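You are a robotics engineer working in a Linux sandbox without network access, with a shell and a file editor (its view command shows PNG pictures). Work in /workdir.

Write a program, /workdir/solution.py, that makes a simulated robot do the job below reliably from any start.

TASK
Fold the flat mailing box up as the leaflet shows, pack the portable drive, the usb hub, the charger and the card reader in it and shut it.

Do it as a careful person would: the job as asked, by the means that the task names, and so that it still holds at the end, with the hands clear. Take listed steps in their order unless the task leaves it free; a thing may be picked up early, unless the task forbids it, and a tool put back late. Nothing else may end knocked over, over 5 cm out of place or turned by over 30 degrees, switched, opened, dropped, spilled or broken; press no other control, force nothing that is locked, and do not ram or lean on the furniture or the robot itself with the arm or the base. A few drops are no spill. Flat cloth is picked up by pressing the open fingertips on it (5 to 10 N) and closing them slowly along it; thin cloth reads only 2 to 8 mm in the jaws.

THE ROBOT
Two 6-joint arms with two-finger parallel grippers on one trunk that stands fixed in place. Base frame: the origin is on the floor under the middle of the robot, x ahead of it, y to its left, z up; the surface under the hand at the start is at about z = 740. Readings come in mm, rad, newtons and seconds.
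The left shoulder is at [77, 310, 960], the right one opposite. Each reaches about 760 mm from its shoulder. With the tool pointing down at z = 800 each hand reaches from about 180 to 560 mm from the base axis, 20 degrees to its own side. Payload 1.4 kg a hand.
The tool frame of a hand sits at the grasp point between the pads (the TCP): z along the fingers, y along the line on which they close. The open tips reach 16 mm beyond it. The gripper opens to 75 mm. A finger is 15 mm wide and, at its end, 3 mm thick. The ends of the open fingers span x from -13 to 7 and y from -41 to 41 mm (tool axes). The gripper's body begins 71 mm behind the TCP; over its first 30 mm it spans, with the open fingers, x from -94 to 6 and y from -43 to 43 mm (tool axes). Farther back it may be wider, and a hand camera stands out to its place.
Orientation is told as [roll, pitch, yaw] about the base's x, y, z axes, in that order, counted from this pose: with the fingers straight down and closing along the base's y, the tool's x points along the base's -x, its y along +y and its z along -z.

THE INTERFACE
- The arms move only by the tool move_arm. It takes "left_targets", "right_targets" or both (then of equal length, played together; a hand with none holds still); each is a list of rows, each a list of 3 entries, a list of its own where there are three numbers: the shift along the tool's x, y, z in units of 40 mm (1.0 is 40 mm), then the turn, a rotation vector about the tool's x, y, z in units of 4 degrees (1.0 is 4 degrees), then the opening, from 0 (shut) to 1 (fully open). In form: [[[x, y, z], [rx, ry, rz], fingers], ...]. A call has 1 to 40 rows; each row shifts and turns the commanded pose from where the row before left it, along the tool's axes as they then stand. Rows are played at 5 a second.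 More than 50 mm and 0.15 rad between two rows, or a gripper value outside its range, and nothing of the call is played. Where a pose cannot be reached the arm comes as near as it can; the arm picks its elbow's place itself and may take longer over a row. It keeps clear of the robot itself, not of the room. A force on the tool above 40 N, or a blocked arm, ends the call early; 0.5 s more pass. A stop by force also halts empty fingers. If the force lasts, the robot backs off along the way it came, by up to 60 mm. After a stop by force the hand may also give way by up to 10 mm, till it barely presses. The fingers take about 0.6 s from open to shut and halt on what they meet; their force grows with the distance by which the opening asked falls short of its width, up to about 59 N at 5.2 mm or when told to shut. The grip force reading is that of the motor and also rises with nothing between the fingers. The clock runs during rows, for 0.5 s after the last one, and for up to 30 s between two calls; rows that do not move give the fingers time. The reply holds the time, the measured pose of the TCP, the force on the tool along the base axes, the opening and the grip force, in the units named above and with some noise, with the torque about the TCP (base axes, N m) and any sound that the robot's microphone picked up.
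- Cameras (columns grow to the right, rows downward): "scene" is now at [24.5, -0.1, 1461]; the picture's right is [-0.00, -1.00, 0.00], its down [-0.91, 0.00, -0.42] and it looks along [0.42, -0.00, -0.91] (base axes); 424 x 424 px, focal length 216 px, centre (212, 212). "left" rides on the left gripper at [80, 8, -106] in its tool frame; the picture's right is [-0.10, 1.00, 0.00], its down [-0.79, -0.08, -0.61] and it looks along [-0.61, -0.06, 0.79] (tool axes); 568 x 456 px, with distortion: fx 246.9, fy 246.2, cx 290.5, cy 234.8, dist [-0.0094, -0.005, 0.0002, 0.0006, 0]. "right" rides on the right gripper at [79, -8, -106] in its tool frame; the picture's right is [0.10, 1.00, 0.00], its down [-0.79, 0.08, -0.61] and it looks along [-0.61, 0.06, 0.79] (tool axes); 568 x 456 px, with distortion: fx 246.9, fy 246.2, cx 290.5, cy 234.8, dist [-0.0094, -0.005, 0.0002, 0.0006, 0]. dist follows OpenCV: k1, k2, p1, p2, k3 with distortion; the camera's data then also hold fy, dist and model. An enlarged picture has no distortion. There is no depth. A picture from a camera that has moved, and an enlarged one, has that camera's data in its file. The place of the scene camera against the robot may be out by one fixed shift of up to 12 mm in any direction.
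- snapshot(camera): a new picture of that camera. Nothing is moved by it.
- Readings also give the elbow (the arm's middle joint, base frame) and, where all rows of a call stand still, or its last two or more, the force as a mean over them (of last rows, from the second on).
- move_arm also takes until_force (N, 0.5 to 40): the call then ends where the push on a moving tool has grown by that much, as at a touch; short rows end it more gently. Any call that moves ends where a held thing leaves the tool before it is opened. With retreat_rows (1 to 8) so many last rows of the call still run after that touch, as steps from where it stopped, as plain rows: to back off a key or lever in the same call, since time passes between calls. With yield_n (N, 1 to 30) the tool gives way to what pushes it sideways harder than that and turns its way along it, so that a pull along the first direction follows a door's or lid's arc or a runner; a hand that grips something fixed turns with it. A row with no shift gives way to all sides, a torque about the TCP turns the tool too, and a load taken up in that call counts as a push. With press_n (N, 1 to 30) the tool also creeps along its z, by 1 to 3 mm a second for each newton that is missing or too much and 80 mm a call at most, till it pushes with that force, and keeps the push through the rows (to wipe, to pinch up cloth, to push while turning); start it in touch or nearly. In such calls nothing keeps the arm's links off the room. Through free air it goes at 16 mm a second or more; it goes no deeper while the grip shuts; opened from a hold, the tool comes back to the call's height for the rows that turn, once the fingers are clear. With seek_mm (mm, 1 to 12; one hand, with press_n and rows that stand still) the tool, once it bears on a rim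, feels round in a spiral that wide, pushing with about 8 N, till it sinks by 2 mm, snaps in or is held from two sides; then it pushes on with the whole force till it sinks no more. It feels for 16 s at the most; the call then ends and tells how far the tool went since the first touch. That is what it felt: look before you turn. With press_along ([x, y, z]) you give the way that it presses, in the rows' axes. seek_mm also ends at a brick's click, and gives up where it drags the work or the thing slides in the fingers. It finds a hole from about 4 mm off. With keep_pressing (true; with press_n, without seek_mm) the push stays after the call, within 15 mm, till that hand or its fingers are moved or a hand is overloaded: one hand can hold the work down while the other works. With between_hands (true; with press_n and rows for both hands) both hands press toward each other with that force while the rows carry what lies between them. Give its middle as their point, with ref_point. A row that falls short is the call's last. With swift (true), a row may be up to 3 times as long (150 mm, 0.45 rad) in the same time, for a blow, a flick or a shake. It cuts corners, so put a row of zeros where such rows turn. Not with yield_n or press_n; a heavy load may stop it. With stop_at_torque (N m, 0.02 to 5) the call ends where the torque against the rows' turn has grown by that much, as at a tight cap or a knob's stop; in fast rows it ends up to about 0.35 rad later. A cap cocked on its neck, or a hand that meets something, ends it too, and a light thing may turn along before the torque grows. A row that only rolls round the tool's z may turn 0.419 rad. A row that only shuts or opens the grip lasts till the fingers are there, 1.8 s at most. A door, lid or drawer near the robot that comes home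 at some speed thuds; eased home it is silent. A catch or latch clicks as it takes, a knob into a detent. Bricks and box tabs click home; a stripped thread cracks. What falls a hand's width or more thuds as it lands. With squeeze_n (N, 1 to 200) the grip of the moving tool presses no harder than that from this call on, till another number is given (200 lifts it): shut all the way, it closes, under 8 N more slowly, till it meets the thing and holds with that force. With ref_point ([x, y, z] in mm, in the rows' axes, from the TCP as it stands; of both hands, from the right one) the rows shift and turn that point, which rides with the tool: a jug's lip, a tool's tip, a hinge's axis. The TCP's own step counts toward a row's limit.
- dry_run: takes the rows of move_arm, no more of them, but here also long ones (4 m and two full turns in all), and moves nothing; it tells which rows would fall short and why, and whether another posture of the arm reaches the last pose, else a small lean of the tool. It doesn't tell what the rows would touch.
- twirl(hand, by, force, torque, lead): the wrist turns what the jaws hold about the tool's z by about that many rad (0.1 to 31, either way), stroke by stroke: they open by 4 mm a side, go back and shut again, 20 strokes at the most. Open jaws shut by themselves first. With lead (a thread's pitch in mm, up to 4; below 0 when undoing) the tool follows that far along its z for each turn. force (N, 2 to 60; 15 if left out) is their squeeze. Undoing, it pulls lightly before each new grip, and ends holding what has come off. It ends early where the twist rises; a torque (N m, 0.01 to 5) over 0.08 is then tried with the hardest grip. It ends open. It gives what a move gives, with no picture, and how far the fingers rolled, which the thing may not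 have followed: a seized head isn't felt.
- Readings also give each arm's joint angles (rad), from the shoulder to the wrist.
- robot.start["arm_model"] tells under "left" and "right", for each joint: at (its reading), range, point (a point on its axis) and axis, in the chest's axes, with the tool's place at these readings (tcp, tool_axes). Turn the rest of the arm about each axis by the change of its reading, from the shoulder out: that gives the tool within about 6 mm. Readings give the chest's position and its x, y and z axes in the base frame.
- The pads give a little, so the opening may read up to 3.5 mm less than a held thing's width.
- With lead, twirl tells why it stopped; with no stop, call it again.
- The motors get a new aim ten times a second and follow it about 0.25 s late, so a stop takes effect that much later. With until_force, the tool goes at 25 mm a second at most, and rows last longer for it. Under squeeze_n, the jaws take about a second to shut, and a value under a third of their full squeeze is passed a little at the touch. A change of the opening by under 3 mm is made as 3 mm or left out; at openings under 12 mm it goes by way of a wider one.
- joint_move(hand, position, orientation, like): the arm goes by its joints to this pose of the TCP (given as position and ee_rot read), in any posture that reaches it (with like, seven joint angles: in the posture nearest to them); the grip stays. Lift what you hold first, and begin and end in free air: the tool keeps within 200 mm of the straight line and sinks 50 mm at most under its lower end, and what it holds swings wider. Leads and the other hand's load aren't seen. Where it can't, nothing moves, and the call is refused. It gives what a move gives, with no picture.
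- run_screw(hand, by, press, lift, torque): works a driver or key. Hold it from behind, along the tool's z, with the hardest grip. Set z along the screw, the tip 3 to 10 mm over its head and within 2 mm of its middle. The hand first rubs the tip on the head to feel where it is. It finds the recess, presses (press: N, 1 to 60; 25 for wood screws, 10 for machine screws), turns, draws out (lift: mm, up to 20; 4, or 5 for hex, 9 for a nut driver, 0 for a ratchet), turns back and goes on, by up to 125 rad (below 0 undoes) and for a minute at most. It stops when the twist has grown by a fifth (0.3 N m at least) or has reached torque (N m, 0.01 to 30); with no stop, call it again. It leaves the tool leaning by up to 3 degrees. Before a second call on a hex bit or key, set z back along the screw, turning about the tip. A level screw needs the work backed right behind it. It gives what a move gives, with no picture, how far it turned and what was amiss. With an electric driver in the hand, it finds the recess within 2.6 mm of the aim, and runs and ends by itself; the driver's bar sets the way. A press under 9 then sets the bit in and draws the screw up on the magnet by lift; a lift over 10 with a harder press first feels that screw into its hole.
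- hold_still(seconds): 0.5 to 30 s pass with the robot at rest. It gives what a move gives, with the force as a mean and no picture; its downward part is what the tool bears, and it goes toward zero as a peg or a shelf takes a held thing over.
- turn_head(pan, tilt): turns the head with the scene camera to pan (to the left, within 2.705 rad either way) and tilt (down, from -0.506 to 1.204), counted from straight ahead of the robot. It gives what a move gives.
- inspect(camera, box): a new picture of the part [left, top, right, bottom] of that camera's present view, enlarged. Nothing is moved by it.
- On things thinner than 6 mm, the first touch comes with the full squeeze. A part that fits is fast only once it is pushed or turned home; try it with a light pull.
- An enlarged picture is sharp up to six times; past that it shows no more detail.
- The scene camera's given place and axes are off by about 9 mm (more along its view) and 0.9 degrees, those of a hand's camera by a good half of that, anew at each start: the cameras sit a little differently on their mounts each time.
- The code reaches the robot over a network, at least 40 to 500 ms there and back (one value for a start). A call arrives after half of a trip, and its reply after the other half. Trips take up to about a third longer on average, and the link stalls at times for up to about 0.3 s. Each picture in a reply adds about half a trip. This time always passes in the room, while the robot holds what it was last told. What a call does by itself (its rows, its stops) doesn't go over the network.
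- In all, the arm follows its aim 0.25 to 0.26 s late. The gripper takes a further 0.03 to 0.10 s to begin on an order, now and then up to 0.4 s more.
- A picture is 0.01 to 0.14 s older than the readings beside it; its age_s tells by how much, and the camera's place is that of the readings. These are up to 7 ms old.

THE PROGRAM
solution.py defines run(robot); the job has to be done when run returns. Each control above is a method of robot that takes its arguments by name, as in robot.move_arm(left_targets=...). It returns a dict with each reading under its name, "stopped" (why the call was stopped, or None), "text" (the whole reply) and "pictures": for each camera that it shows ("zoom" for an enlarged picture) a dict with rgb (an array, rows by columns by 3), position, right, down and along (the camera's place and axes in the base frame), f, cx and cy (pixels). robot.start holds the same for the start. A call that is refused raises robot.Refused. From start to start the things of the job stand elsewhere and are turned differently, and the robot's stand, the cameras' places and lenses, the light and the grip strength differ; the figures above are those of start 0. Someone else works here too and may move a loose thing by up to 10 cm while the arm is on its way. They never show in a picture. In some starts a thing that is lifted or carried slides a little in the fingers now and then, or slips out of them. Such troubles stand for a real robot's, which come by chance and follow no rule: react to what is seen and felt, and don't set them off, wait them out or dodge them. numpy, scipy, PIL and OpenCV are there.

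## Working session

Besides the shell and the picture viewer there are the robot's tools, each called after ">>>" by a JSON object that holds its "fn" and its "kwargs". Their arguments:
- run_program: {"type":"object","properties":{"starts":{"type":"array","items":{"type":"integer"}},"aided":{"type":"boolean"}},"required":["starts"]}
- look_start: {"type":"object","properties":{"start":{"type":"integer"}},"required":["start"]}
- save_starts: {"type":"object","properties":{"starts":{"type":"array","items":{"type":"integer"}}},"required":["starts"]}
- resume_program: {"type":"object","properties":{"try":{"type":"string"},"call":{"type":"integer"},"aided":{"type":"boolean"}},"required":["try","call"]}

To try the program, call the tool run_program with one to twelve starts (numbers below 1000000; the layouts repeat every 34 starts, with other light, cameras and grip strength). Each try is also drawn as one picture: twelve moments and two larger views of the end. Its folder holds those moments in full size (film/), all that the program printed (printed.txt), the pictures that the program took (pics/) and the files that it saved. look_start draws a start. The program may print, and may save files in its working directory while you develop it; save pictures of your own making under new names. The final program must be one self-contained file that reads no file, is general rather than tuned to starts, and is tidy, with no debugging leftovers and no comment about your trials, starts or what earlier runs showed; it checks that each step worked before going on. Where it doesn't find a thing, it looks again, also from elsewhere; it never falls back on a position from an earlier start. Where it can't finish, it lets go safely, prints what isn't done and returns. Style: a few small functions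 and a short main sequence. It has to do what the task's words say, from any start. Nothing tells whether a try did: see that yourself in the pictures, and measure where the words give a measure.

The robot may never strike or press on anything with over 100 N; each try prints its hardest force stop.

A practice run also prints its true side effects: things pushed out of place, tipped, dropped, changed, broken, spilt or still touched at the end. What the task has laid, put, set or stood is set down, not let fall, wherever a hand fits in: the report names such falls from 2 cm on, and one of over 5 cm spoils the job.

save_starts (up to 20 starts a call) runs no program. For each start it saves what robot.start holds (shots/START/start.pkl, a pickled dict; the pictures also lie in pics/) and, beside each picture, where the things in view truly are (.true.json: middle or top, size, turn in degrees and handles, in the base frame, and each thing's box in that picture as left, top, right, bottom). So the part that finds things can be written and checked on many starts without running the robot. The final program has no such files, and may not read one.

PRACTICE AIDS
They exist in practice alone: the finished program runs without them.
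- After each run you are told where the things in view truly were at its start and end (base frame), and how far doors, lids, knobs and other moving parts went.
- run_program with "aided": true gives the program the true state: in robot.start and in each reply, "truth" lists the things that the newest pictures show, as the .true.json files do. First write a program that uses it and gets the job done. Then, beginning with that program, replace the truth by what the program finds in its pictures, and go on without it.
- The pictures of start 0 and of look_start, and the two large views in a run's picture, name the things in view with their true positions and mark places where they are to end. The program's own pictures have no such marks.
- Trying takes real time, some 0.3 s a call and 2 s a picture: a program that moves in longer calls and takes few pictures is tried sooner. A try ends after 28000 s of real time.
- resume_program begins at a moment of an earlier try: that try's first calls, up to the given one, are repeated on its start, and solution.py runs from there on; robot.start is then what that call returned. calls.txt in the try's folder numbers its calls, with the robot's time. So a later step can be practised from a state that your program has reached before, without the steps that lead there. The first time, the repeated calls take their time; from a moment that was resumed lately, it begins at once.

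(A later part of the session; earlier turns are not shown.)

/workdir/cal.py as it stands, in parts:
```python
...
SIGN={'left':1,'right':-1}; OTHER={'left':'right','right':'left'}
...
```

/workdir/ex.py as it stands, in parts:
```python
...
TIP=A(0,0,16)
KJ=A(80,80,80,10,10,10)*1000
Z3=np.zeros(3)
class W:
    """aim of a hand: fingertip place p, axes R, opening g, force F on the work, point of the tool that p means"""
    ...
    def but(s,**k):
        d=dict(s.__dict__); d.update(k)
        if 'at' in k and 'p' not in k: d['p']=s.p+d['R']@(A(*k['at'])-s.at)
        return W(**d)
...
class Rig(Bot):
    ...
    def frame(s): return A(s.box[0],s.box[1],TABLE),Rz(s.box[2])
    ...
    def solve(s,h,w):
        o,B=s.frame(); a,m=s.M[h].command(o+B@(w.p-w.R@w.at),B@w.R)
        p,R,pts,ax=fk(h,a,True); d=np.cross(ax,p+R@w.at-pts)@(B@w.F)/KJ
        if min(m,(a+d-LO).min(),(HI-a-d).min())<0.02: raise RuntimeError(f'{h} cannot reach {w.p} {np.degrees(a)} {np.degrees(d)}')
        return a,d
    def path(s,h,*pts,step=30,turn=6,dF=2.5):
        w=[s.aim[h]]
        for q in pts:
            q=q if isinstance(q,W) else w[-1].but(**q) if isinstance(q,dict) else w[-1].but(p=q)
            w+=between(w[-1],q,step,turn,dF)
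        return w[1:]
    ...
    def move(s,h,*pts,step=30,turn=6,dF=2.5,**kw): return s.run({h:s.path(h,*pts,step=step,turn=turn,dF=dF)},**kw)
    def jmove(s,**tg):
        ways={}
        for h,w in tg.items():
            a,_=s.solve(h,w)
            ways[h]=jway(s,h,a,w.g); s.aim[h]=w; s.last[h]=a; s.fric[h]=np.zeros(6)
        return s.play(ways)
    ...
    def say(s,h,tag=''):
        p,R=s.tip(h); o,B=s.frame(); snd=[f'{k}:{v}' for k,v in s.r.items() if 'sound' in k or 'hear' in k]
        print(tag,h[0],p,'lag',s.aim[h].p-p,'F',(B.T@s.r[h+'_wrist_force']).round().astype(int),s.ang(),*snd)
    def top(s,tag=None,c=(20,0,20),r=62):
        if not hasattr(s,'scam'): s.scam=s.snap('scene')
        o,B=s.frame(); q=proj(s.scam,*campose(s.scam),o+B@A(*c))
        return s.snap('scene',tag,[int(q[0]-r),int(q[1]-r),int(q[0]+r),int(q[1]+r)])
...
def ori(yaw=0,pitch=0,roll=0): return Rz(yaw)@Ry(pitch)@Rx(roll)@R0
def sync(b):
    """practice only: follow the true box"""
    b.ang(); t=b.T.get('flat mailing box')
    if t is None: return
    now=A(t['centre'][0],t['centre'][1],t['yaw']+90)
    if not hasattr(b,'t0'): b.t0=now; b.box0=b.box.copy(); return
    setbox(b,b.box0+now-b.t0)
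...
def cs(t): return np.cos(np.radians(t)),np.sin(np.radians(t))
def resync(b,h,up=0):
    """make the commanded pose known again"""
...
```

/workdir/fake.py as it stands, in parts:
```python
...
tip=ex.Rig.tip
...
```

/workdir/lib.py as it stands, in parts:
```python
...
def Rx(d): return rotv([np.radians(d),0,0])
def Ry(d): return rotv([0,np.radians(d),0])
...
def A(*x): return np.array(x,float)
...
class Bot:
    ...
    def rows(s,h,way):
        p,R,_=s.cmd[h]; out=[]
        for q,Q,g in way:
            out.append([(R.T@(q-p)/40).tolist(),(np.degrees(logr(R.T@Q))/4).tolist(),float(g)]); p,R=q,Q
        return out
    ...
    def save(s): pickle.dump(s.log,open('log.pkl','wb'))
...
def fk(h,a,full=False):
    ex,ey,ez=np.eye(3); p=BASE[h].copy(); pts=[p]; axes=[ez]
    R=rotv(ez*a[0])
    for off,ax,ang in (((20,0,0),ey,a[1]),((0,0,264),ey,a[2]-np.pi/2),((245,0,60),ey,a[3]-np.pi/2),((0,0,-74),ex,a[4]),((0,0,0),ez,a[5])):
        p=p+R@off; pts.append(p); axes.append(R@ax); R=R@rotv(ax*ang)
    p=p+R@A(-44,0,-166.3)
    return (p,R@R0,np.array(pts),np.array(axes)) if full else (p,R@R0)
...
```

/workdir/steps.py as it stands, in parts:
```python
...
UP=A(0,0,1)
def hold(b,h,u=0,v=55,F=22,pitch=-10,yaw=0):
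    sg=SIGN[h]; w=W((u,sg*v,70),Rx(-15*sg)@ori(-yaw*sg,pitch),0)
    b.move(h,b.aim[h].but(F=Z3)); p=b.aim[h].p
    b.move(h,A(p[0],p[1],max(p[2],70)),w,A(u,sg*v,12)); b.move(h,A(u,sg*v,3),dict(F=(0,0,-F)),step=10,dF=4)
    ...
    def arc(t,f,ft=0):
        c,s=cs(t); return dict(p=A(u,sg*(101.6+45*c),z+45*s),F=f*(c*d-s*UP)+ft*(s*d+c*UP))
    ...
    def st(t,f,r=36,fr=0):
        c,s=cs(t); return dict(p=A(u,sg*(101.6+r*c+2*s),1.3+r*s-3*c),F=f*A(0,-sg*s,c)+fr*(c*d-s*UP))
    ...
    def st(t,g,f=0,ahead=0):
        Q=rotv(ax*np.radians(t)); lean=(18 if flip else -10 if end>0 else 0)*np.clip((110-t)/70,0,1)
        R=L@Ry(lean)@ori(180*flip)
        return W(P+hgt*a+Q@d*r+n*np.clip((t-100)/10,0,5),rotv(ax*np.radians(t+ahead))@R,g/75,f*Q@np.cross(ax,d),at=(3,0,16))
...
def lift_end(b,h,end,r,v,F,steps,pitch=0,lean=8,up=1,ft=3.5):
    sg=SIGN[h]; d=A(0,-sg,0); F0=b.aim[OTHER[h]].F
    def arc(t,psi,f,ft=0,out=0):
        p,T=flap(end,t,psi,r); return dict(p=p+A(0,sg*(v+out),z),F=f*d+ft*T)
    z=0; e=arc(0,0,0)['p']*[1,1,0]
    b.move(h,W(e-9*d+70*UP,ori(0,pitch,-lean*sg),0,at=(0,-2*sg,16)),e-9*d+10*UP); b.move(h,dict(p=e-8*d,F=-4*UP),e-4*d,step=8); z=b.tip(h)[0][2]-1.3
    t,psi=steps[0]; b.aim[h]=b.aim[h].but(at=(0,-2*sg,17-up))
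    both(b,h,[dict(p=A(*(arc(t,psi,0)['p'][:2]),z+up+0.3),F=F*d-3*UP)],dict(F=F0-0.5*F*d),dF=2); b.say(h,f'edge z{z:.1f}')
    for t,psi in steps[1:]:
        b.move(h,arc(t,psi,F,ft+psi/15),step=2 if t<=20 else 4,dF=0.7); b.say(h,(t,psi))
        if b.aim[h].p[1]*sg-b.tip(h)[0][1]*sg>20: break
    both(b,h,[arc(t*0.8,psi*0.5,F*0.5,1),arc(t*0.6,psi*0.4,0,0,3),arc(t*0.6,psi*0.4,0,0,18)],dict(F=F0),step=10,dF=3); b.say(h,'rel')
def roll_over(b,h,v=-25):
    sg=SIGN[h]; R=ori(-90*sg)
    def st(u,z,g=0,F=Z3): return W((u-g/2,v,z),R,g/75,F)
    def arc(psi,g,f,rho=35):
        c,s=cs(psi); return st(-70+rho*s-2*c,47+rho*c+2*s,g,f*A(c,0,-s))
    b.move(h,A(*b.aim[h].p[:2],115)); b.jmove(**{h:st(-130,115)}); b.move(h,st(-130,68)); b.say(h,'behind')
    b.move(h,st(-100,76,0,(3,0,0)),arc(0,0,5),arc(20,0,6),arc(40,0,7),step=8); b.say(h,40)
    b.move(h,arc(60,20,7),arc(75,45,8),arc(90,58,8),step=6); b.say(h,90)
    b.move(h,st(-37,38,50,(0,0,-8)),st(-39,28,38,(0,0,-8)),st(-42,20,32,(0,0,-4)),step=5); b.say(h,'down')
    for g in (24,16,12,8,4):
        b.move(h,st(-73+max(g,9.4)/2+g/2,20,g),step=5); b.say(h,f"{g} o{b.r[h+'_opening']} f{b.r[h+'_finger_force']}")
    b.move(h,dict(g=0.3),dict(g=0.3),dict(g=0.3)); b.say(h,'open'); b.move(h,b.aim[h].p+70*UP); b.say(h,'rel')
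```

View /workdir/tmp/a.png

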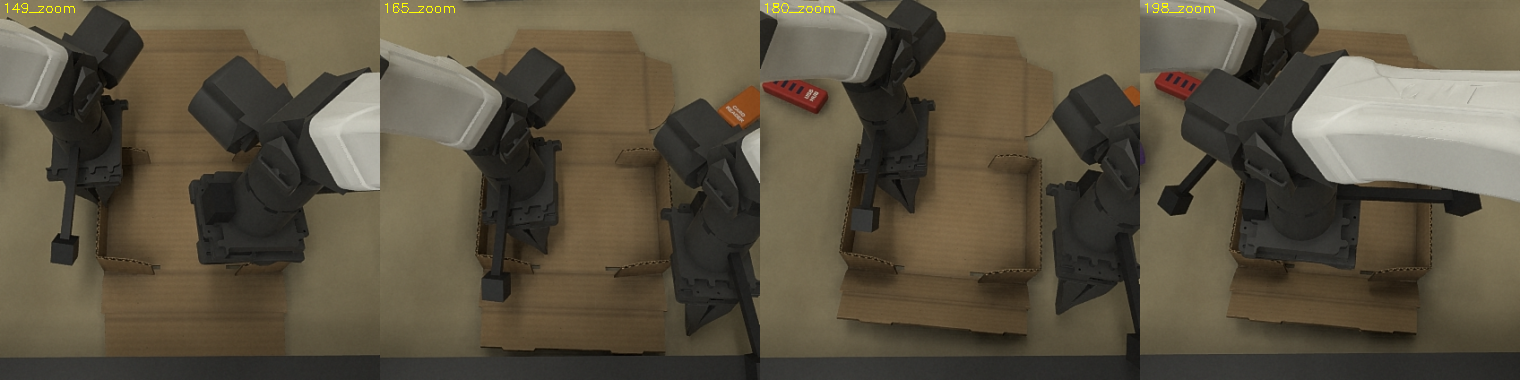

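```bash
cd /workdir && grep -n "inspect" runs/025_start0/calls.txt; sed -n 118,126p runs/025_start0/calls.txt; python3 - <<'E'
s=open('/workdir/steps.py').read()
s=s.replace("def hold(b,h,u=0,v=55,F=22,pitch=-10,yaw=0):\n    sg=SIGN[h]; w=W((u,sg*v,70),Rx(-15*sg)","def hold(b,h,u=0,v=55,F=22,pitch=-10,yaw=0,lean=15):\n    sg=SIGN[h]; w=W((u,sg*v,70),Rx(-lean*sg)")
s=s.replace("b.move(h,arc(t,psi,F,ft+psi/15),step=2 if t<=20 else 4,dF=0.7)","b.move(h,arc(t,psi,F+psi/20,ft+psi/18),step=2.5 if t<=10 else 5,dF=0.7)")
s=s.replace("def roll_over(b,h,v=-25):","def roll_over(b,h,v=-65):")
open('/workdir/steps.py','w').write(s)
E
cat > solution.py <<'E'
import sys; sys.path.insert(0,'/workdir')
from steps import *
def run(robot):
    b=Rig(robot,'/workdir/cal0.pkl')
    try: go(b)
    finally: b.save()
def go(b):
    b.t0=A(350,-32,0); b.box0=b.box.copy()
    resync(b,'right'); resync(b,'left'); b.top()
    b.jmove(right=W((-120,-130,90),ori(0,7,8),0)); sync(b)
    hold(b,'left',u=0,v=33,F=24,pitch=3,lean=22)
    lift_end(b,'right',-1,80,97,12,[(0,0),(10,0),(25,0),(40,0),(55,3),(70,6),(85,10),(94,20),(94,40),(94,58),(94,72)],pitch=7); b.top()
    hold(b,'left',u=22,v=55,F=22,pitch=0,lean=26); sync(b); print('ROLL')
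    roll_over(b,'right'); b.top()
E
python3 fake.py
```

```text
4:4 5.1 s inspect
31:31 73.6 s inspect
58:58 143.0 s inspect
85:85 215.6 s inspect
91:91 220.3 s inspect
118:118 290.2 s inspect
132:132 318.0 s inspect
145:145 346.7 s inspect
162:162 376.8 s inspect
118 290.2 s inspect
119 292.7 s move_arm
120 297.2 s move_arm
121 298.1 s move_arm
122 300.2 s move_arm
123 302.5 s move_arm
124 304.0 s move_arm
125 305.3 s move_arm
126 307.7 s move_arm
ROLL
ok 65.80000000000003
```

>>> {"fn": "resume_program", "kwargs": {"try": "runs/025_start0", "call": 119, "aided": true}}

```text
start 0: the program ran to its end; ended at 355 s after 37 calls; force stops 0; side effects: parcel is still touched; parcel left back ear is still touched; picture: runs/026_start0/film.png
truly, at the start (base frame, mm): flat mailing box middle [350.0, -32.0, 741.0], turned -90.0 degrees; portable drive middle [295.0, 263.0, 748.0], turned -107.0 degrees; flat mailing box inside top [352.0, -32.0, 743.0], turned -90.0 degrees; usb hub middle [529.0, 177.0, 749.0], turned -27.0 degrees; charger middle [278.0, -281.0, 750.0], turned 28.0 degrees; card reader middle [498.0, -258.0, 748.0], turned -143.0 degrees; key brush middle [245.0, 445.0, 781.0], turned -90.0 degrees; lens pen middle [245.0, 505.0, 773.0], turned -90.0 degrees; flat mailing box right side middle [350.0, -156.0, 741.0], turned to 0.0 degrees (shut 90.0, open 0.0); flat mailing box right front ear middle [253.0, -156.0, 741.0], turned to -0.0 degrees (shut 90.0, open 0.0); air bulb middle [245.0, 385.0, 784.0], turned -90.0 degrees; flat mailing box front wall middle [256.0, -32.0, 741.0], turned to -0.0 degrees (shut 90.0, open 0.0); flat mailing box wall top middle [230.0, -32.0, 741.0], turned to -0.0 degrees (shut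 90.0, open 0.0); flat mailing box inner wall middle [205.0, -32.0, 741.0], turned to 0.0 degrees (shut 90.0, open 0.0); flat mailing box right back ear middle [444.0, -156.0, 741.0], turned to 0.0 degrees (shut 90.0, open 0.0); flat mailing box back wall middle [445.0, -32.0, 741.0], turned to -0.0 degrees (shut 90.0, open 0.0)
truly, at the end (base frame, mm): flat mailing box middle [353.0, -28.0, 741.0], turned -93.0 degrees; portable drive middle [295.0, 263.0, 748.0], turned -107.0 degrees; flat mailing box inside top [355.0, -28.0, 743.0], turned -93.0 degrees; usb hub middle [529.0, 177.0, 749.0], turned -27.0 degrees; charger middle [278.0, -281.0, 750.0], turned 28.0 degrees; card reader middle [498.0, -258.0, 748.0], turned -143.0 degrees; flat mailing box left side middle [358.0, 73.0, 764.0], turned to 92.0 degrees (shut 90.0, open 0.0); flat mailing box left back ear middle [434.0, 46.0, 763.0], turned to 67.7 degrees (shut 90.0, open 0.0); flat mailing box right front ear middle [268.0, -108.0, 771.0], turned to 62.4 degrees (shut 90.0, open 0.0); flat mailing box back wall middle [447.0, -32.0, 741.0], turned to 0.3 degrees (shut 90.0, open 0.0); flat mailing box left front ear middle [287.0, 48.0, 763.0], turned to 88.4 degrees (shut 90.0, open 0.0); flat mailing box wall top middle [242.0, -22.0, 769.0], turned to -0.3 degrees (shut 90.0, open 0.0); flat mailing box inner wall middle [221.0, -21.0, 783.0], turned to 0.3 degrees (shut 90.0, open 0.0); flat mailing box front wall middle [263.0, -23.0, 754.0], turned to 34.4 degrees (shut 90.0, open 0.0); flat mailing box right side middle [348.0, -136.0, 763.0], turned to 72.2 degrees (shut 90.0, open 0.0); flat mailing box right back ear middle [416.0, -115.0, 771.0], turned to 92.2 degrees (shut 90.0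, open 0.0)
truly, parts that move: flat mailing box right side turns from 90 (shut) to 0 (open) degrees: 0 at the start, 0 to 84 on the way, 72.2 at the end; flat mailing box right front ear turns from 90 (shut) to 0 (open) degrees: -0 at the start, -17.4 to 152.6 on the way, 62.4 at the end; flat mailing box front wall turns from 90 (shut) to 0 (open) degrees: -0 at the start, -0 to 90.9 on the way, 34.4 at the end; flat mailing box wall top turns from 90 (shut) to 0 (open) degrees: -0 at the start, -0.3 to 5.6 on the way, -0.3 at the end; flat mailing box inner wall turns from 90 (shut) to 0 (open) degrees: 0 at the start, 0 to 3.6 on the way, 0.3 at the end; flat mailing box right back ear turns from 90 (shut) to 0 (open) degrees: 0 at the start, -18.9 to 172.1 on the way, 92.2 at the end; flat mailing box back wall turns from 90 (shut) to 0 (open) degrees: -0 at the start, -0.1 to 0.9 on the way, 0.3 at the end; flat mailing box left front ear turns from 90 (shut) to 0 (open) degrees: 82.6 at the start, 82.4 to 93.1 on the way, 88.4 at the end
 [ -3 -10  -4] FW=12 LBE=93 LFE=82 LS=83 RBE=92 RFE=80 RS=78 WT=2 | 352,-28,741 y-2 t0
(25, 0) r [-143.   -87.6   38. ] lag [-1.2 -9.4 -1.2] F [-2 -9 -3] FW=27 IW=2 LBE=94 LFE=82 LS=83 RBE=92 RFE=80 RS=78 WT=3 | 351,-27,741 y-2 t0
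(40, 0) r [-129.   -87.4   56.3] lag [-3.9 -9.6 -1.9] F [ -3 -10  -3] FW=43 IW=3 LBE=94 LFE=82 LS=82 RBE=92 RFE=80 RS=78 WT=4 | 351,-27,741 y-2 t0
(55, 3) r [-108.4  -87.7   70.4] lag [-7.7 -9.3 -1. ] F [ -4 -11  -3] FW=62 IW=3 LBE=94 LFE=84 LS=82 RBE=92 RFE=81 RS=77 WT=4 | 351,-27,741 y-2 t0
(70, 6) r [-87.5 -88.3  76.8] lag [-8.3 -8.7  2.3] F [ -3 -10  -4] FW=78 IW=3 LBE=94 LFE=87 LS=82 RBE=92 RFE=86 RS=77 WT=4 | 351,-27,741 y-2 t0
(85, 10) r [-68.4 -88.8  77.8] lag [-4.5 -8.2  4.9] F [ -5 -10  -3] FW=91 IW=4 LBE=94 LFE=93 LS=82 RBE=92 RFE=92 RS=76 WT=6 | 352,-27,741 y-2 t0
(94, 20) r [ -5.6 -39.1  94.1] lag [-49.6 -57.9 -14. ] F [ 1 -1  1] FW=46 LBE=94 LFE=85 LS=82 RBE=92 RFE=81 RS=76 | 352,-27,741 y-2 t0
rel r [-113.9 -116.1   71.2] lag [1.9 1.1 0.6] F [ 1  1 -1] FW=46 LBE=94 LFE=83 LS=83 RBE=92 RFE=80 RS=76 | 352,-27,741 y-2 t0
ROLL
behind r [-132.3  -66.9   66.3] lag [2.3 1.9 1.7] F [ 0 -1  1] FW=44 LBE=69 LFE=88 LS=92 RBE=92 RFE=80 RS=76 | 353,-27,741 y-3 t0
40 r [-16.2 -57.4  72.8] lag [-32.9  -7.6   2.3] F [-1 -1  0] FW=44 LBE=68 LFE=88 LS=92 RBE=92 RFE=80 RS=76 | 353,-27,741 y-3 t0
90 r [-54.8 -59.8  41.1] lag [-9.2 -5.2  7.9] F [2 1 3] FW=22 LBE=68 LFE=88 LS=92 RBE=92 RFE=64 RS=82 | 353,-27,741 y-3 t0
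down r [-59.7 -66.9  12.7] lag [1.7 1.9 7.3] F [0 1 0] FW=33 LBE=68 LFE=88 LS=92 RBE=92 RFE=62 RS=73 | 353,-27,741 y-3 t0
24 o23.7 f0.1 r [-61.9 -66.   17.7] lag [0.9 1.  2.3] F [ 1  1 -2] FW=34 LBE=68 LFE=88 LS=92 RBE=92 RFE=63 RS=73 | 353,-27,741 y-3 t0
16 o15.6 f0.1 r [-65.2 -65.1  18.6] lag [0.2 0.1 1.4] F [1 0 0] FW=34 LBE=68 LFE=88 LS=92 RBE=92 RFE=63 RS=73 | 353,-27,741 y-3 t0
12 o11.7 f0.1 r [-68.3 -65.7  18.7] lag [1.3 0.7 1.3] F [ 0  0 -1] FW=34 LBE=68 LFE=88 LS=92 RBE=92 RFE=63 RS=73 | 353,-27,741 y-3 t0
8 o7.2 f0.0 r [-69.3 -66.2  19.1] lag [1.  1.2 0.9] F [0 0 0] FW=34 LBE=68 LFE=88 LS=92 RBE=92 RFE=63 RS=73 | 353,-27,741 y-3 t0
4 o4.5 f0.0 r [-69.5 -66.2  19.3] lag [1.2 1.2 0.7] F [-1  1 -1] FW=34 LBE=68 LFE=88 LS=92 RBE=92 RFE=63 RS=73 | 353,-27,741 y-3 t0
open r [-68.4 -65.3  20. ] lag [ 0.1  0.3 -0. ] F [ 1  1 -1] FW=32 LBE=68 LFE=88 LS=92 RBE=92 RFE=61 RS=72 | 353,-27,741 y-3 t0
rel r [-67.  -65.2  90.2] lag [-1.3  0.2 -0.2] F [ 0  0 -1] FW=34 LBE=68 LFE=88 LS=92 RBE=92 RFE=62 RS=72 | 353,-27,741 y-3 t0
```

```bash
cd /workdir && grep -n "inspect" runs/026_start0/calls.txt | tail -3; python3 - <<'E'
s=open('/workdir/steps.py').read()
s=s.replace("def roll_over(b,h,v=-65):","def roll_over(b,h,v=-70):")
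s=s.replace("b.jmove(**{h:st(-130,115)}); b.move(h,st(-130,68)); b.say(h,'behind')","b.jmove(**{h:st(-135,115)}); b.move(h,st(-151,95),st(-151,58)); b.say(h,'behind')")
s=s.replace("b.move(h,st(-100,76,0,(3,0,0)),arc(0,0,5),arc(20,0,6),arc(40,0,7),step=8); b.say(h,40)","b.move(h,st(-140,60,0,(2,0,1)),st(-120,72,0,(3,0,1)),st(-100,80,0,(4,0,0)),arc(0,0,7),step=8); b.say(h,0)\n    b.move(h,arc(20,0,9),arc(40,0,10),step=6); b.say(h,40)")
s=s.replace("arc(60,20,7),arc(75,45,8),arc(90,58,8)","arc(60,20,10),arc(75,45,10),arc(90,58,10)").replace("st(-37,38,50,(0,0,-8)),st(-39,28,38,(0,0,-8))","st(-37,38,50,(0,0,-10)),st(-39,28,38,(0,0,-8))")
open('/workdir/steps.py','w').write(s)
E
cat > solution.py <<'E'
import sys; sys.path.insert(0,'/workdir')
from steps import *
def run(robot):
    b=Rig(robot,'/workdir/cal0.pkl')
    try: go(b)
    finally: b.save()
def probe(b,h,R,z,g,y=-100):
    for x in range(240,120,-4):
        r=b.robot.dry_run(right_targets=b.rows(h,[(A(300,y,740+z)-R@TIP,R,g),(A(x,y,740+z)-R@TIP,R,g)]))
        if 'short' in r['text']: return x+4
def go(b):
    b.t0=A(350,-32,0); b.box0=b.box.copy()
    resync(b,'right'); resync(b,'left',50); b.top(); b.move('right',A(-120,-120,110)); sync(b)
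    if hasattr(b.robot,'t') is False or type(b.robot).__name__!='Fake':
        for n,R,z,g in (('y0',ori(0,8),0,0),('y90',ori(90),58,0),('y90',ori(90),75,0),('y90 tilt',Ry(10)@ori(90),58,0),('y70',ori(70),58,0),('y90 open',ori(90),20,0.6)): print(n,z,probe(b,'right',R,z,g))
    hold(b,'left',u=2,v=38,F=22,pitch=3,lean=24); sync(b); print('ROLL')
    roll_over(b,'right'); b.top()
E
python3 fake.py
```

```text
123:123 295.0 s inspect
139:139 325.5 s inspect
156:156 355.0 s inspect
ROLL
ok 33.8
```

>>> {"fn": "resume_program", "kwargs": {"try": "runs/026_start0", "call": 139, "aided": true}}

```text
start 0: the program ran to its end; ended at 381 s after 125 calls; force stops 0; side effects: parcel is still touched; parcel inner is still touched; picture: runs/027_start0/film.png
truly, at the start (base frame, mm): flat mailing box middle [350.0, -32.0, 741.0], turned -90.0 degrees; portable drive middle [295.0, 263.0, 748.0], turned -107.0 degrees; flat mailing box inside top [352.0, -32.0, 743.0], turned -90.0 degrees; usb hub middle [529.0, 177.0, 749.0], turned -27.0 degrees; charger middle [278.0, -281.0, 750.0], turned 28.0 degrees; card reader middle [498.0, -258.0, 748.0], turned -143.0 degrees; key brush middle [245.0, 445.0, 781.0], turned -90.0 degrees; lens pen middle [245.0, 505.0, 773.0], turned -90.0 degrees; flat mailing box right side middle [350.0, -156.0, 741.0], turned to 0.0 degrees (shut 90.0, open 0.0); flat mailing box right front ear middle [253.0, -156.0, 741.0], turned to -0.0 degrees (shut 90.0, open 0.0); air bulb middle [245.0, 385.0, 784.0], turned -90.0 degrees; flat mailing box front wall middle [256.0, -32.0, 741.0], turned to -0.0 degrees (shut 90.0, open 0.0); flat mailing box wall top middle [230.0, -32.0, 741.0], turned to -0.0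 degrees (shut 90.0, open 0.0); flat mailing box inner wall middle [205.0, -32.0, 741.0], turned to 0.0 degrees (shut 90.0, open 0.0); flat mailing box right back ear middle [444.0, -156.0, 741.0], turned to 0.0 degrees (shut 90.0, open 0.0); flat mailing box back wall middle [445.0, -32.0, 741.0], turned to -0.0 degrees (shut 90.0, open 0.0)
truly, at the end (base frame, mm): flat mailing box middle [359.0, -30.0, 742.0], turned -91.0 degrees; portable drive middle [295.0, 263.0, 748.0], turned -107.0 degrees; flat mailing box inside top [361.0, -30.0, 743.0], turned -91.0 degrees; usb hub middle [529.0, 177.0, 749.0], turned -27.0 degrees; charger middle [278.0, -281.0, 750.0], turned 28.0 degrees; card reader middle [498.0, -258.0, 748.0], turned -143.0 degrees; flat mailing box left side middle [361.0, 74.0, 764.0], turned to 84.1 degrees (shut 90.0, open 0.0); flat mailing box left front ear middle [290.0, 46.0, 768.0], turned to 85.3 degrees (shut 90.0, open 0.0); flat mailing box right front ear middle [286.0, -109.0, 771.0], turned to 81.2 degrees (shut 90.0, open 0.0); flat mailing box inner wall middle [268.0, -29.0, 812.0], turned to 1.6 degrees (shut 90.0, open 0.0); flat mailing box left back ear middle [430.0, 48.0, 766.0], turned to 87.1 degrees (shut 90.0, open 0.0); flat mailing box front wall middle [278.0, -29.0, 763.0], turned to 64.7 degrees (shut 90.0, open 0.0); flat mailing box wall top middle [269.0, -29.0, 787.0], turned to 23.0 degrees (shut 90.0, open 0.0); flat mailing box back wall middle [454.0, -31.0, 741.0], turned to 0.3 degrees (shut 90.0, open 0.0); flat mailing box right side middle [359.0, -137.0, 764.0], turned to 75.0 degrees (shut 90.0, open 0.0); flat mailing box right back ear middle [426.0, -113.0, 770.0], turned to 91.9 degrees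 (shut 90.0, open 0.0)
truly, parts that move: flat mailing box right side turns from 90 (shut) to 0 (open) degrees: 0 at the start, 0 to 81.7 on the way, 75 at the end; flat mailing box right front ear turns from 90 (shut) to 0 (open) degrees: -0 at the start, -0 to 100.2 on the way, 81.2 at the end; flat mailing box front wall turns from 90 (shut) to 0 (open) degrees: -0 at the start, -0 to 91.8 on the way, 64.7 at the end; flat mailing box wall top turns from 90 (shut) to 0 (open) degrees: -0 at the start, -0.3 to 45.9 on the way, 23 at the end; flat mailing box inner wall turns from 90 (shut) to 0 (open) degrees: 0 at the start, -6.4 to 13.2 on the way, 1.6 at the end; flat mailing box right back ear turns from 90 (shut) to 0 (open) degrees: 0 at the start, 0 to 92.2 on the way, 91.9 at the end; flat mailing box back wall turns from 90 (shut) to 0 (open) degrees: -0 at the start, -0 to 0.3 on the way, 0.3 at the end; flat mailing box left side turns from 90 (shut) to 0 (open) degrees: 83.6 at the start, 82.4 to 85.6 on the way, 84.1 at the end
resync right [-0.4  0.3 -0.1] [ 0.   0.1 -0. ]
resync left [ 0.4 -2.2  0.5] [-0.7  0.3  0.2]
y0 0 160
y90 58 184
y90 75 176
y90 tilt 58 172
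y70 58 184
y90 open 20 208
ROLL
behind r [-153.6  -73.9   55. ] lag [2.6 3.9 3. ] F [-1 -1 -1] FW=46 LBE=88 LFE=82 LS=85 RBE=92 RFE=80 RS=76 | 352,-28,741 y-2 t0
0 r [-52.4 -69.   84.2] lag [-19.6  -1.   -2.2] F [-6 -1  0] FW=91 IW=12 LBE=88 LFE=98 LS=85 RBE=92 RFE=93 RS=76 WT=14 | 353,-28,741 y-2 t0
40 r [-29.5 -68.   71.3] lag [-19.5  -2.    3.8] F [-4 -1  2] FW=92 IW=13 LBE=88 LFE=117 LS=85 RBE=92 RFE=100 RS=80 WT=46 | 353,-28,741 y-2 t0
90 r [-75.6 -76.4  31.5] lag [11.6  6.4 17.5] F [-1 -2  0] FW=55 IW=2 LBE=87 LFE=84 LS=86 RBE=92 RFE=82 RS=82 WT=24 | 353,-28,741 y-2 t0
down r [-73.1 -76.9  15.6] lag [15.1  6.9  4.4] F [-3  0  5] FW=65 LBE=87 LFE=86 LS=86 RBE=92 RFE=84 RS=80 WT=25 | 353,-28,741 y-2 t0
24 o24.6 f0.4 r [-74.7 -76.9  17.7] lag [13.7  6.9  2.3] F [ 0  0 -1] FW=68 LBE=87 LFE=86 LS=86 RBE=92 RFE=84 RS=80 WT=23 | 353,-28,741 y-2 t0
TEXT ['stopped in row 1 (right hand): the held thing left the tool; the commanded pose is now the measured one']
STOP stopped in row 1 (right hand): the held thing left the tool; the commanded pose is now the measured one
16 o15.9 f3.0 r [-74.9 -77.1  19.8] lag [0. 0. 0.] F [-1  0 -1] FW=75 IW=-2 LBE=87 LFE=88 LS=86 RBE=92 RFE=85 RS=77 WT=16 | 353,-29,742 y-2 t0
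12 o10.5 f3.5 r [-71.6 -75.4  21. ] lag [ 4.6  5.4 -1. ] F [0 1 1] FW=82 IW=-4 LBE=87 LFE=89 LS=85 RBE=92 RFE=87 RS=76 WT=10 | 353,-28,741 y-2 t0
TEXT ['stopped in row 1 (right hand): the held thing left the tool; the commanded pose is now the measured one']
STOP stopped in row 1 (right hand): the held thing left the tool; the commanded pose is now the measured one
8 o6.6 f9.2 r [-69.7 -75.1  21.5] lag [0. 0. 0.] F [ 1 -1  1] FW=88 IW=-6 LBE=87 LFE=89 LS=85 RBE=92 RFE=89 RS=75 WT=4 | 353,-28,741 y-2 t0
4 o5.7 f23.6 r [-69.8 -75.3  21.4] lag [ 1.5  5.3 -1.4] F [0 0 2] FW=89 IW=-1 LBE=87 LFE=90 LS=85 RBE=92 RFE=89 RS=75 WT=6 | 353,-29,742 y-2 t0
open r [-72.3 -74.1  19.7] lag [4.  4.1 0.3] F [0 1 0] FW=68 LBE=87 LFE=86 LS=85 RBE=92 RFE=82 RS=75 WT=20 | 357,-29,742 y-2 t0
rel r [-70.9 -71.   90.2] lag [ 2.6  1.  -0.2] F [0 0 0] FW=65 IW=2 LBE=87 LFE=85 LS=84 RBE=92 RFE=81 RS=75 WT=23 | 359,-30,742 y-1 t0
```

```bash
cd /workdir && cat >> ex.py <<'E'
def stiffness(b,h,w):
    a,_=b.solve(h,w.but(F=Z3)); p,R,pts,ax=fk(h,a,True); J=np.cross(ax,p+R@w.at-pts)@b.frame()[1]
    return np.linalg.inv(J.T@(J/KJ[:,None]))
def track(b,h,legs,step=6,gain=0.7,limit=5,bias=Z3,**kw):
    """follow legs of aims, learning from each leg's lag how much more force the work needs"""
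    for leg in legs:
        b.move(h,*[w.but(F=w.F+bias) for w in leg],step=step,**kw); b.say(h,f'track {bias}')
        bias=np.clip(bias+gain*stiffness(b,h,leg[-1])@(leg[-1].p-b.tip(h)[0]),-limit,limit)
    return bias
E
python3 - <<'E'
s=open('/workdir/steps.py').read()
i=s.index('def roll_over')
s=s[:i]+'''def roll_over(b,h,v=-70):
    sg=SIGN[h]; R=ori(-90*sg)
    def st(u,z,g=0,F=Z3): return W((u-g/2,v,z),R,g/75,F)
    def arc(psi,g,f,rho=34):
        c,s=cs(psi); return st(-70+rho*s-(1.3+3*(g==0))*c,46.3+rho*c+1.3*s,g,f*A(c,0,-s))
    b.move(h,A(*b.aim[h].p[:2],115)); b.jmove(**{h:st(-135,115)}); b.move(h,st(-151,95),st(-151,58)); b.say(h,'behind')
    b.move(h,st(-140,60,0,(1,0,1)),st(-120,71,0,(2,0,1)),st(-100,77,0,(3,0,0)),step=8)
    bias=track(b,h,[[arc(0,0,3.5),arc(15,0,4.5)],[arc(35,0,5)],[arc(55,0,6)],[arc(70,0,6.5),arc(80,0,7)],[arc(81+k,8+8*k,7) for k in range(7)]])
    b.move(h,st(-36,38,56,(0,0,-9)),st(-36,33,48,(0,0,-9)),st(-36,28,40,(0,0,-9)),step=4); b.say(h,'down')
    b.move(h,st(-37,22,36,(0,0,-8)),st(-40,18,33,(0,0,-6)),step=4); b.say(h,'down')
    for g in (24,16,12,8,4):
        b.move(h,st(-73+max(g,9.4)/2+g/2,20,g),step=3); b.say(h,f"{g} o{b.r[h+'_opening']} f{b.r[h+'_finger_force']}")
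    b.move(h,dict(g=0.3),dict(g=0.3),dict(g=0.3)); b.say(h,'open'); b.move(h,b.aim[h].p+70*UP); b.say(h,'rel')
'''
open('/workdir/steps.py','w').write(s)
E
cat > solution.py <<'E'
import sys; sys.path.insert(0,'/workdir')
from steps import *
def run(robot):
    b=Rig(robot,'/workdir/cal0.pkl')
    try: go(b)
    finally: b.save()
def go(b):
    b.t0=A(350,-32,0); b.box0=b.box.copy()
    resync(b,'right'); resync(b,'left',50); b.top(); b.move('right',A(-120,-120,110)); sync(b)
    hold(b,'left',u=42,v=12,F=24,pitch=0,lean=22); sync(b); print('ROLL')
    roll_over(b,'right'); b.top()
E
python3 fake.py
```

```text
ROLL
ok 39.8
```

>>> {"fn": "resume_program", "kwargs": {"try": "runs/026_start0", "call": 139, "aided": true}}

```text
start 0: the program ran to its end; ended at 365 s after 28 calls; force stops 0; side effects: parcel is still touched; parcel inner is still touched; picture: runs/028_start0/film.png
truly, at the start (base frame, mm): flat mailing box middle [350.0, -32.0, 741.0], turned -90.0 degrees; portable drive middle [295.0, 263.0, 748.0], turned -107.0 degrees; flat mailing box inside top [352.0, -32.0, 743.0], turned -90.0 degrees; usb hub middle [529.0, 177.0, 749.0], turned -27.0 degrees; charger middle [278.0, -281.0, 750.0], turned 28.0 degrees; card reader middle [498.0, -258.0, 748.0], turned -143.0 degrees; key brush middle [245.0, 445.0, 781.0], turned -90.0 degrees; lens pen middle [245.0, 505.0, 773.0], turned -90.0 degrees; flat mailing box right side middle [350.0, -156.0, 741.0], turned to 0.0 degrees (shut 90.0, open 0.0); flat mailing box right front ear middle [253.0, -156.0, 741.0], turned to -0.0 degrees (shut 90.0, open 0.0); air bulb middle [245.0, 385.0, 784.0], turned -90.0 degrees; flat mailing box front wall middle [256.0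, -32.0, 741.0], turned to -0.0 degrees (shut 90.0, open 0.0); flat mailing box wall top middle [230.0, -32.0, 741.0], turned to -0.0 degrees (shut 90.0, open 0.0); flat mailing box inner wall middle [205.0, -32.0, 741.0], turned to 0.0 degrees (shut 90.0, open 0.0); flat mailing box right back ear middle [444.0, -156.0, 741.0], turned to 0.0 degrees (shut 90.0, open 0.0); flat mailing box back wall middle [445.0, -32.0, 741.0], turned to -0.0 degrees (shut 90.0, open 0.0)
truly, at the end (base frame, mm): flat mailing box middle [355.0, -30.0, 741.0], turned -91.0 degrees; portable drive middle [295.0, 263.0, 748.0], turned -107.0 degrees; flat mailing box inside top [357.0, -30.0, 743.0], turned -91.0 degrees; usb hub middle [529.0, 177.0, 749.0], turned -27.0 degrees; charger middle [278.0, -281.0, 750.0], turned 28.0 degrees; card reader middle [498.0, -258.0, 748.0], turned -143.0 degrees; flat mailing box back wall middle [449.0, -32.0, 741.0], turned to 0.2 degrees (shut 90.0, open 0.0); flat mailing box right front ear middle [290.0, -118.0, 775.0], turned to 99.7 degrees (shut 90.0, open 0.0); flat mailing box inner wall middle [292.0, -29.0, 815.0], turned to 2.0 degrees (shut 90.0, open 0.0); flat mailing box left back ear middle [424.0, 60.0, 774.0], turned to 92.2 degrees (shut 90.0, open 0.0); flat mailing box wall top middle [288.0, -29.0, 790.0], turned to 2.3 degrees (shut 90.0, open 0.0); flat mailing box left side middle [357.0, 83.0, 761.0], turned to 58.9 degrees (shut 90.0, open 0.0); flat mailing box front wall middle [286.0, -29.0, 764.0], turned to 95.3 degrees (shut 90.0, open 0.0); flat mailing box right back ear middle [421.0, -123.0, 774.0], turned to 92.1 degrees (shut 90.0, open 0.0); flat mailing box right side middle [353.0, -143.0, 761.0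], turned to 58.8 degrees (shut 90.0, open 0.0); flat mailing box left front ear middle [293.0, 60.0, 775.0], turned to 99.7 degrees (shut 90.0, open 0.0)
truly, parts that move: flat mailing box right side turns from 90 (shut) to 0 (open) degrees: 0 at the start, 0 to 76.4 on the way, 58.8 at the end; flat mailing box right front ear turns from 90 (shut) to 0 (open) degrees: -0 at the start, -0 to 162 on the way, 99.7 at the end; flat mailing box front wall turns from 90 (shut) to 0 (open) degrees: -0 at the start, -0 to 127.5 on the way, 95.3 at the end; flat mailing box wall top turns from 90 (shut) to 0 (open) degrees: -0 at the start, -0.3 to 13.4 on the way, 2.3 at the end; flat mailing box inner wall turns from 90 (shut) to 0 (open) degrees: 0 at the start, 0 to 10.6 on the way, 2 at the end; flat mailing box right back ear turns from 90 (shut) to 0 (open) degrees: 0 at the start, 0 to 92.2 on the way, 92.1 at the end; flat mailing box back wall turns from 90 (shut) to 0 (open) degrees: -0 at the start, -0 to 0.2 on the way, 0.2 at the end; flat mailing box left side turns from 90 (shut) to 0 (open) degrees: 82.5 at the start, 36.2 to 82.5 on the way, 58.9 at the end
resync right [-0.4  0.3 -0.1] [ 0.   0.1 -0. ]
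resync left [-0.1 -2.6  0.4] [-0.6  0.3  0.1]
ROLL
behind r [-152.7  -71.7   57.4] lag [1.7 1.7 0.6] F [0 1 1] FW=46 LBE=92 LFE=83 LS=82 RBE=92 RFE=80 RS=76 | 352,-28,741 y-2 t0
track [0. 0. 0.] r [-58.1 -70.3  79.2] lag [-7.3  0.3  0.2] F [-4  0  1] FW=93 IW=8 LBE=92 LFE=112 LS=81 RBE=92 RFE=103 RS=76 WT=10 | 352,-28,741 y-2 t0
track [-1.   0.3  0.5] r [-51.8 -70.3  77.2] lag [-2.2  0.3 -2.3] F [-3 -2  3] FW=96 IW=11 LBE=92 LFE=124 LS=77 RBE=92 RFE=116 RS=75 WT=13 | 352,-28,741 y-2 t0
track [-1.1  0.4 -0.4] r [-50.7 -70.6  66.6] lag [6.1 0.6 0.3] F [-5  0  5] FW=101 IW=10 LBE=92 LFE=138 LS=71 RBE=92 RFE=147 RS=74 WT=13 | 352,-28,741 y-2 t0
track [-0.4  0.2 -0.6] r [-59.1 -72.   52. ] lag [21.8  2.   1.5] F [-4  0  8] FW=104 IW=2 LBE=92 LFE=144 LS=70 RBE=92 RFE=146 RS=70 WT=5 | 352,-28,741 y-2 t0
track [ 2.1 -0.3 -1.2] r [-78.4 -74.5  52.1] lag [14.3  4.5 -2.7] F [-6  0  8] FW=110 IW=2 LBE=92 LFE=151 LS=63 RBE=92 RFE=151 RS=63 WT=6 | 355,-30,741 y-1 t0
down r [-64.7 -74.2  46.3] lag [  8.7   4.2 -18.3] F [-5  1 22] FW=118 IW=2 LBE=92 LFE=159 LS=53 RBE=92 RFE=160 RS=53 WT=7 | 355,-30,741 y-1 t0
down r [-56.7 -74.1  42.7] lag [  0.2   4.1 -24.7] F [-3 -1 24] FW=124 IW=2 LBE=92 LFE=162 LS=45 RBE=92 RFE=162 RS=45 WT=8 | 355,-30,741 y-1 t0
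24 o23.4 f0.2 r [-51.8 -72.8  42.1] lag [ -9.2   2.8 -22.1] F [ 1 -1 13] FW=127 IW=2 LBE=92 LFE=155 LS=38 RBE=92 RFE=155 RS=38 WT=6 | 355,-30,741 y-1 t0
16 o15.6 f0.5 r [-48.3 -72.6  41.9] lag [-16.7   2.6 -21.9] F [ 2  0 12] FW=127 IW=2 LBE=92 LFE=152 LS=37 RBE=92 RFE=152 RS=37 WT=4 | 355,-30,741 y-1 t0
12 o12.0 f1.3 r [-46.5 -72.8  42. ] lag [-20.5   2.8 -22. ] F [ 2 -1 12] FW=128 IW=2 LBE=92 LFE=151 LS=36 RBE=92 RFE=151 RS=36 WT=3 | 355,-30,741 y-1 t0
8 o8.1 f1.1 r [-51.2 -71.5  38.9] lag [-17.1   1.5 -18.9] F [ 2 -1  9] FW=124 IW=1 LBE=92 LFE=147 LS=37 RBE=92 RFE=147 RS=37 WT=1 | 355,-30,741 y-1 t0
4 o4.2 f1.4 r [-49.5 -71.3  38.6] lag [-18.8   1.3 -18.6] F [ 2 -2  8] FW=124 IW=1 LBE=92 LFE=148 LS=37 RBE=92 RFE=148 RS=37 WT=1 | 355,-30,741 y-1 t0
open r [-56.6 -71.9  37.5] lag [-11.7   1.9 -17.5] F [-1  0 10] FW=126 IW=1 LBE=92 LFE=150 LS=37 RBE=92 RFE=150 RS=36 WT=1 | 355,-30,741 y-1 t0
rel r [-70.  -73.3  90.3] lag [ 1.7  3.3 -0.3] F [-1  0 -1] FW=95 IW=2 LBE=92 LFE=100 LS=59 RBE=92 RFE=100 RS=59 WT=2 | 355,-30,741 y-1 t0
```

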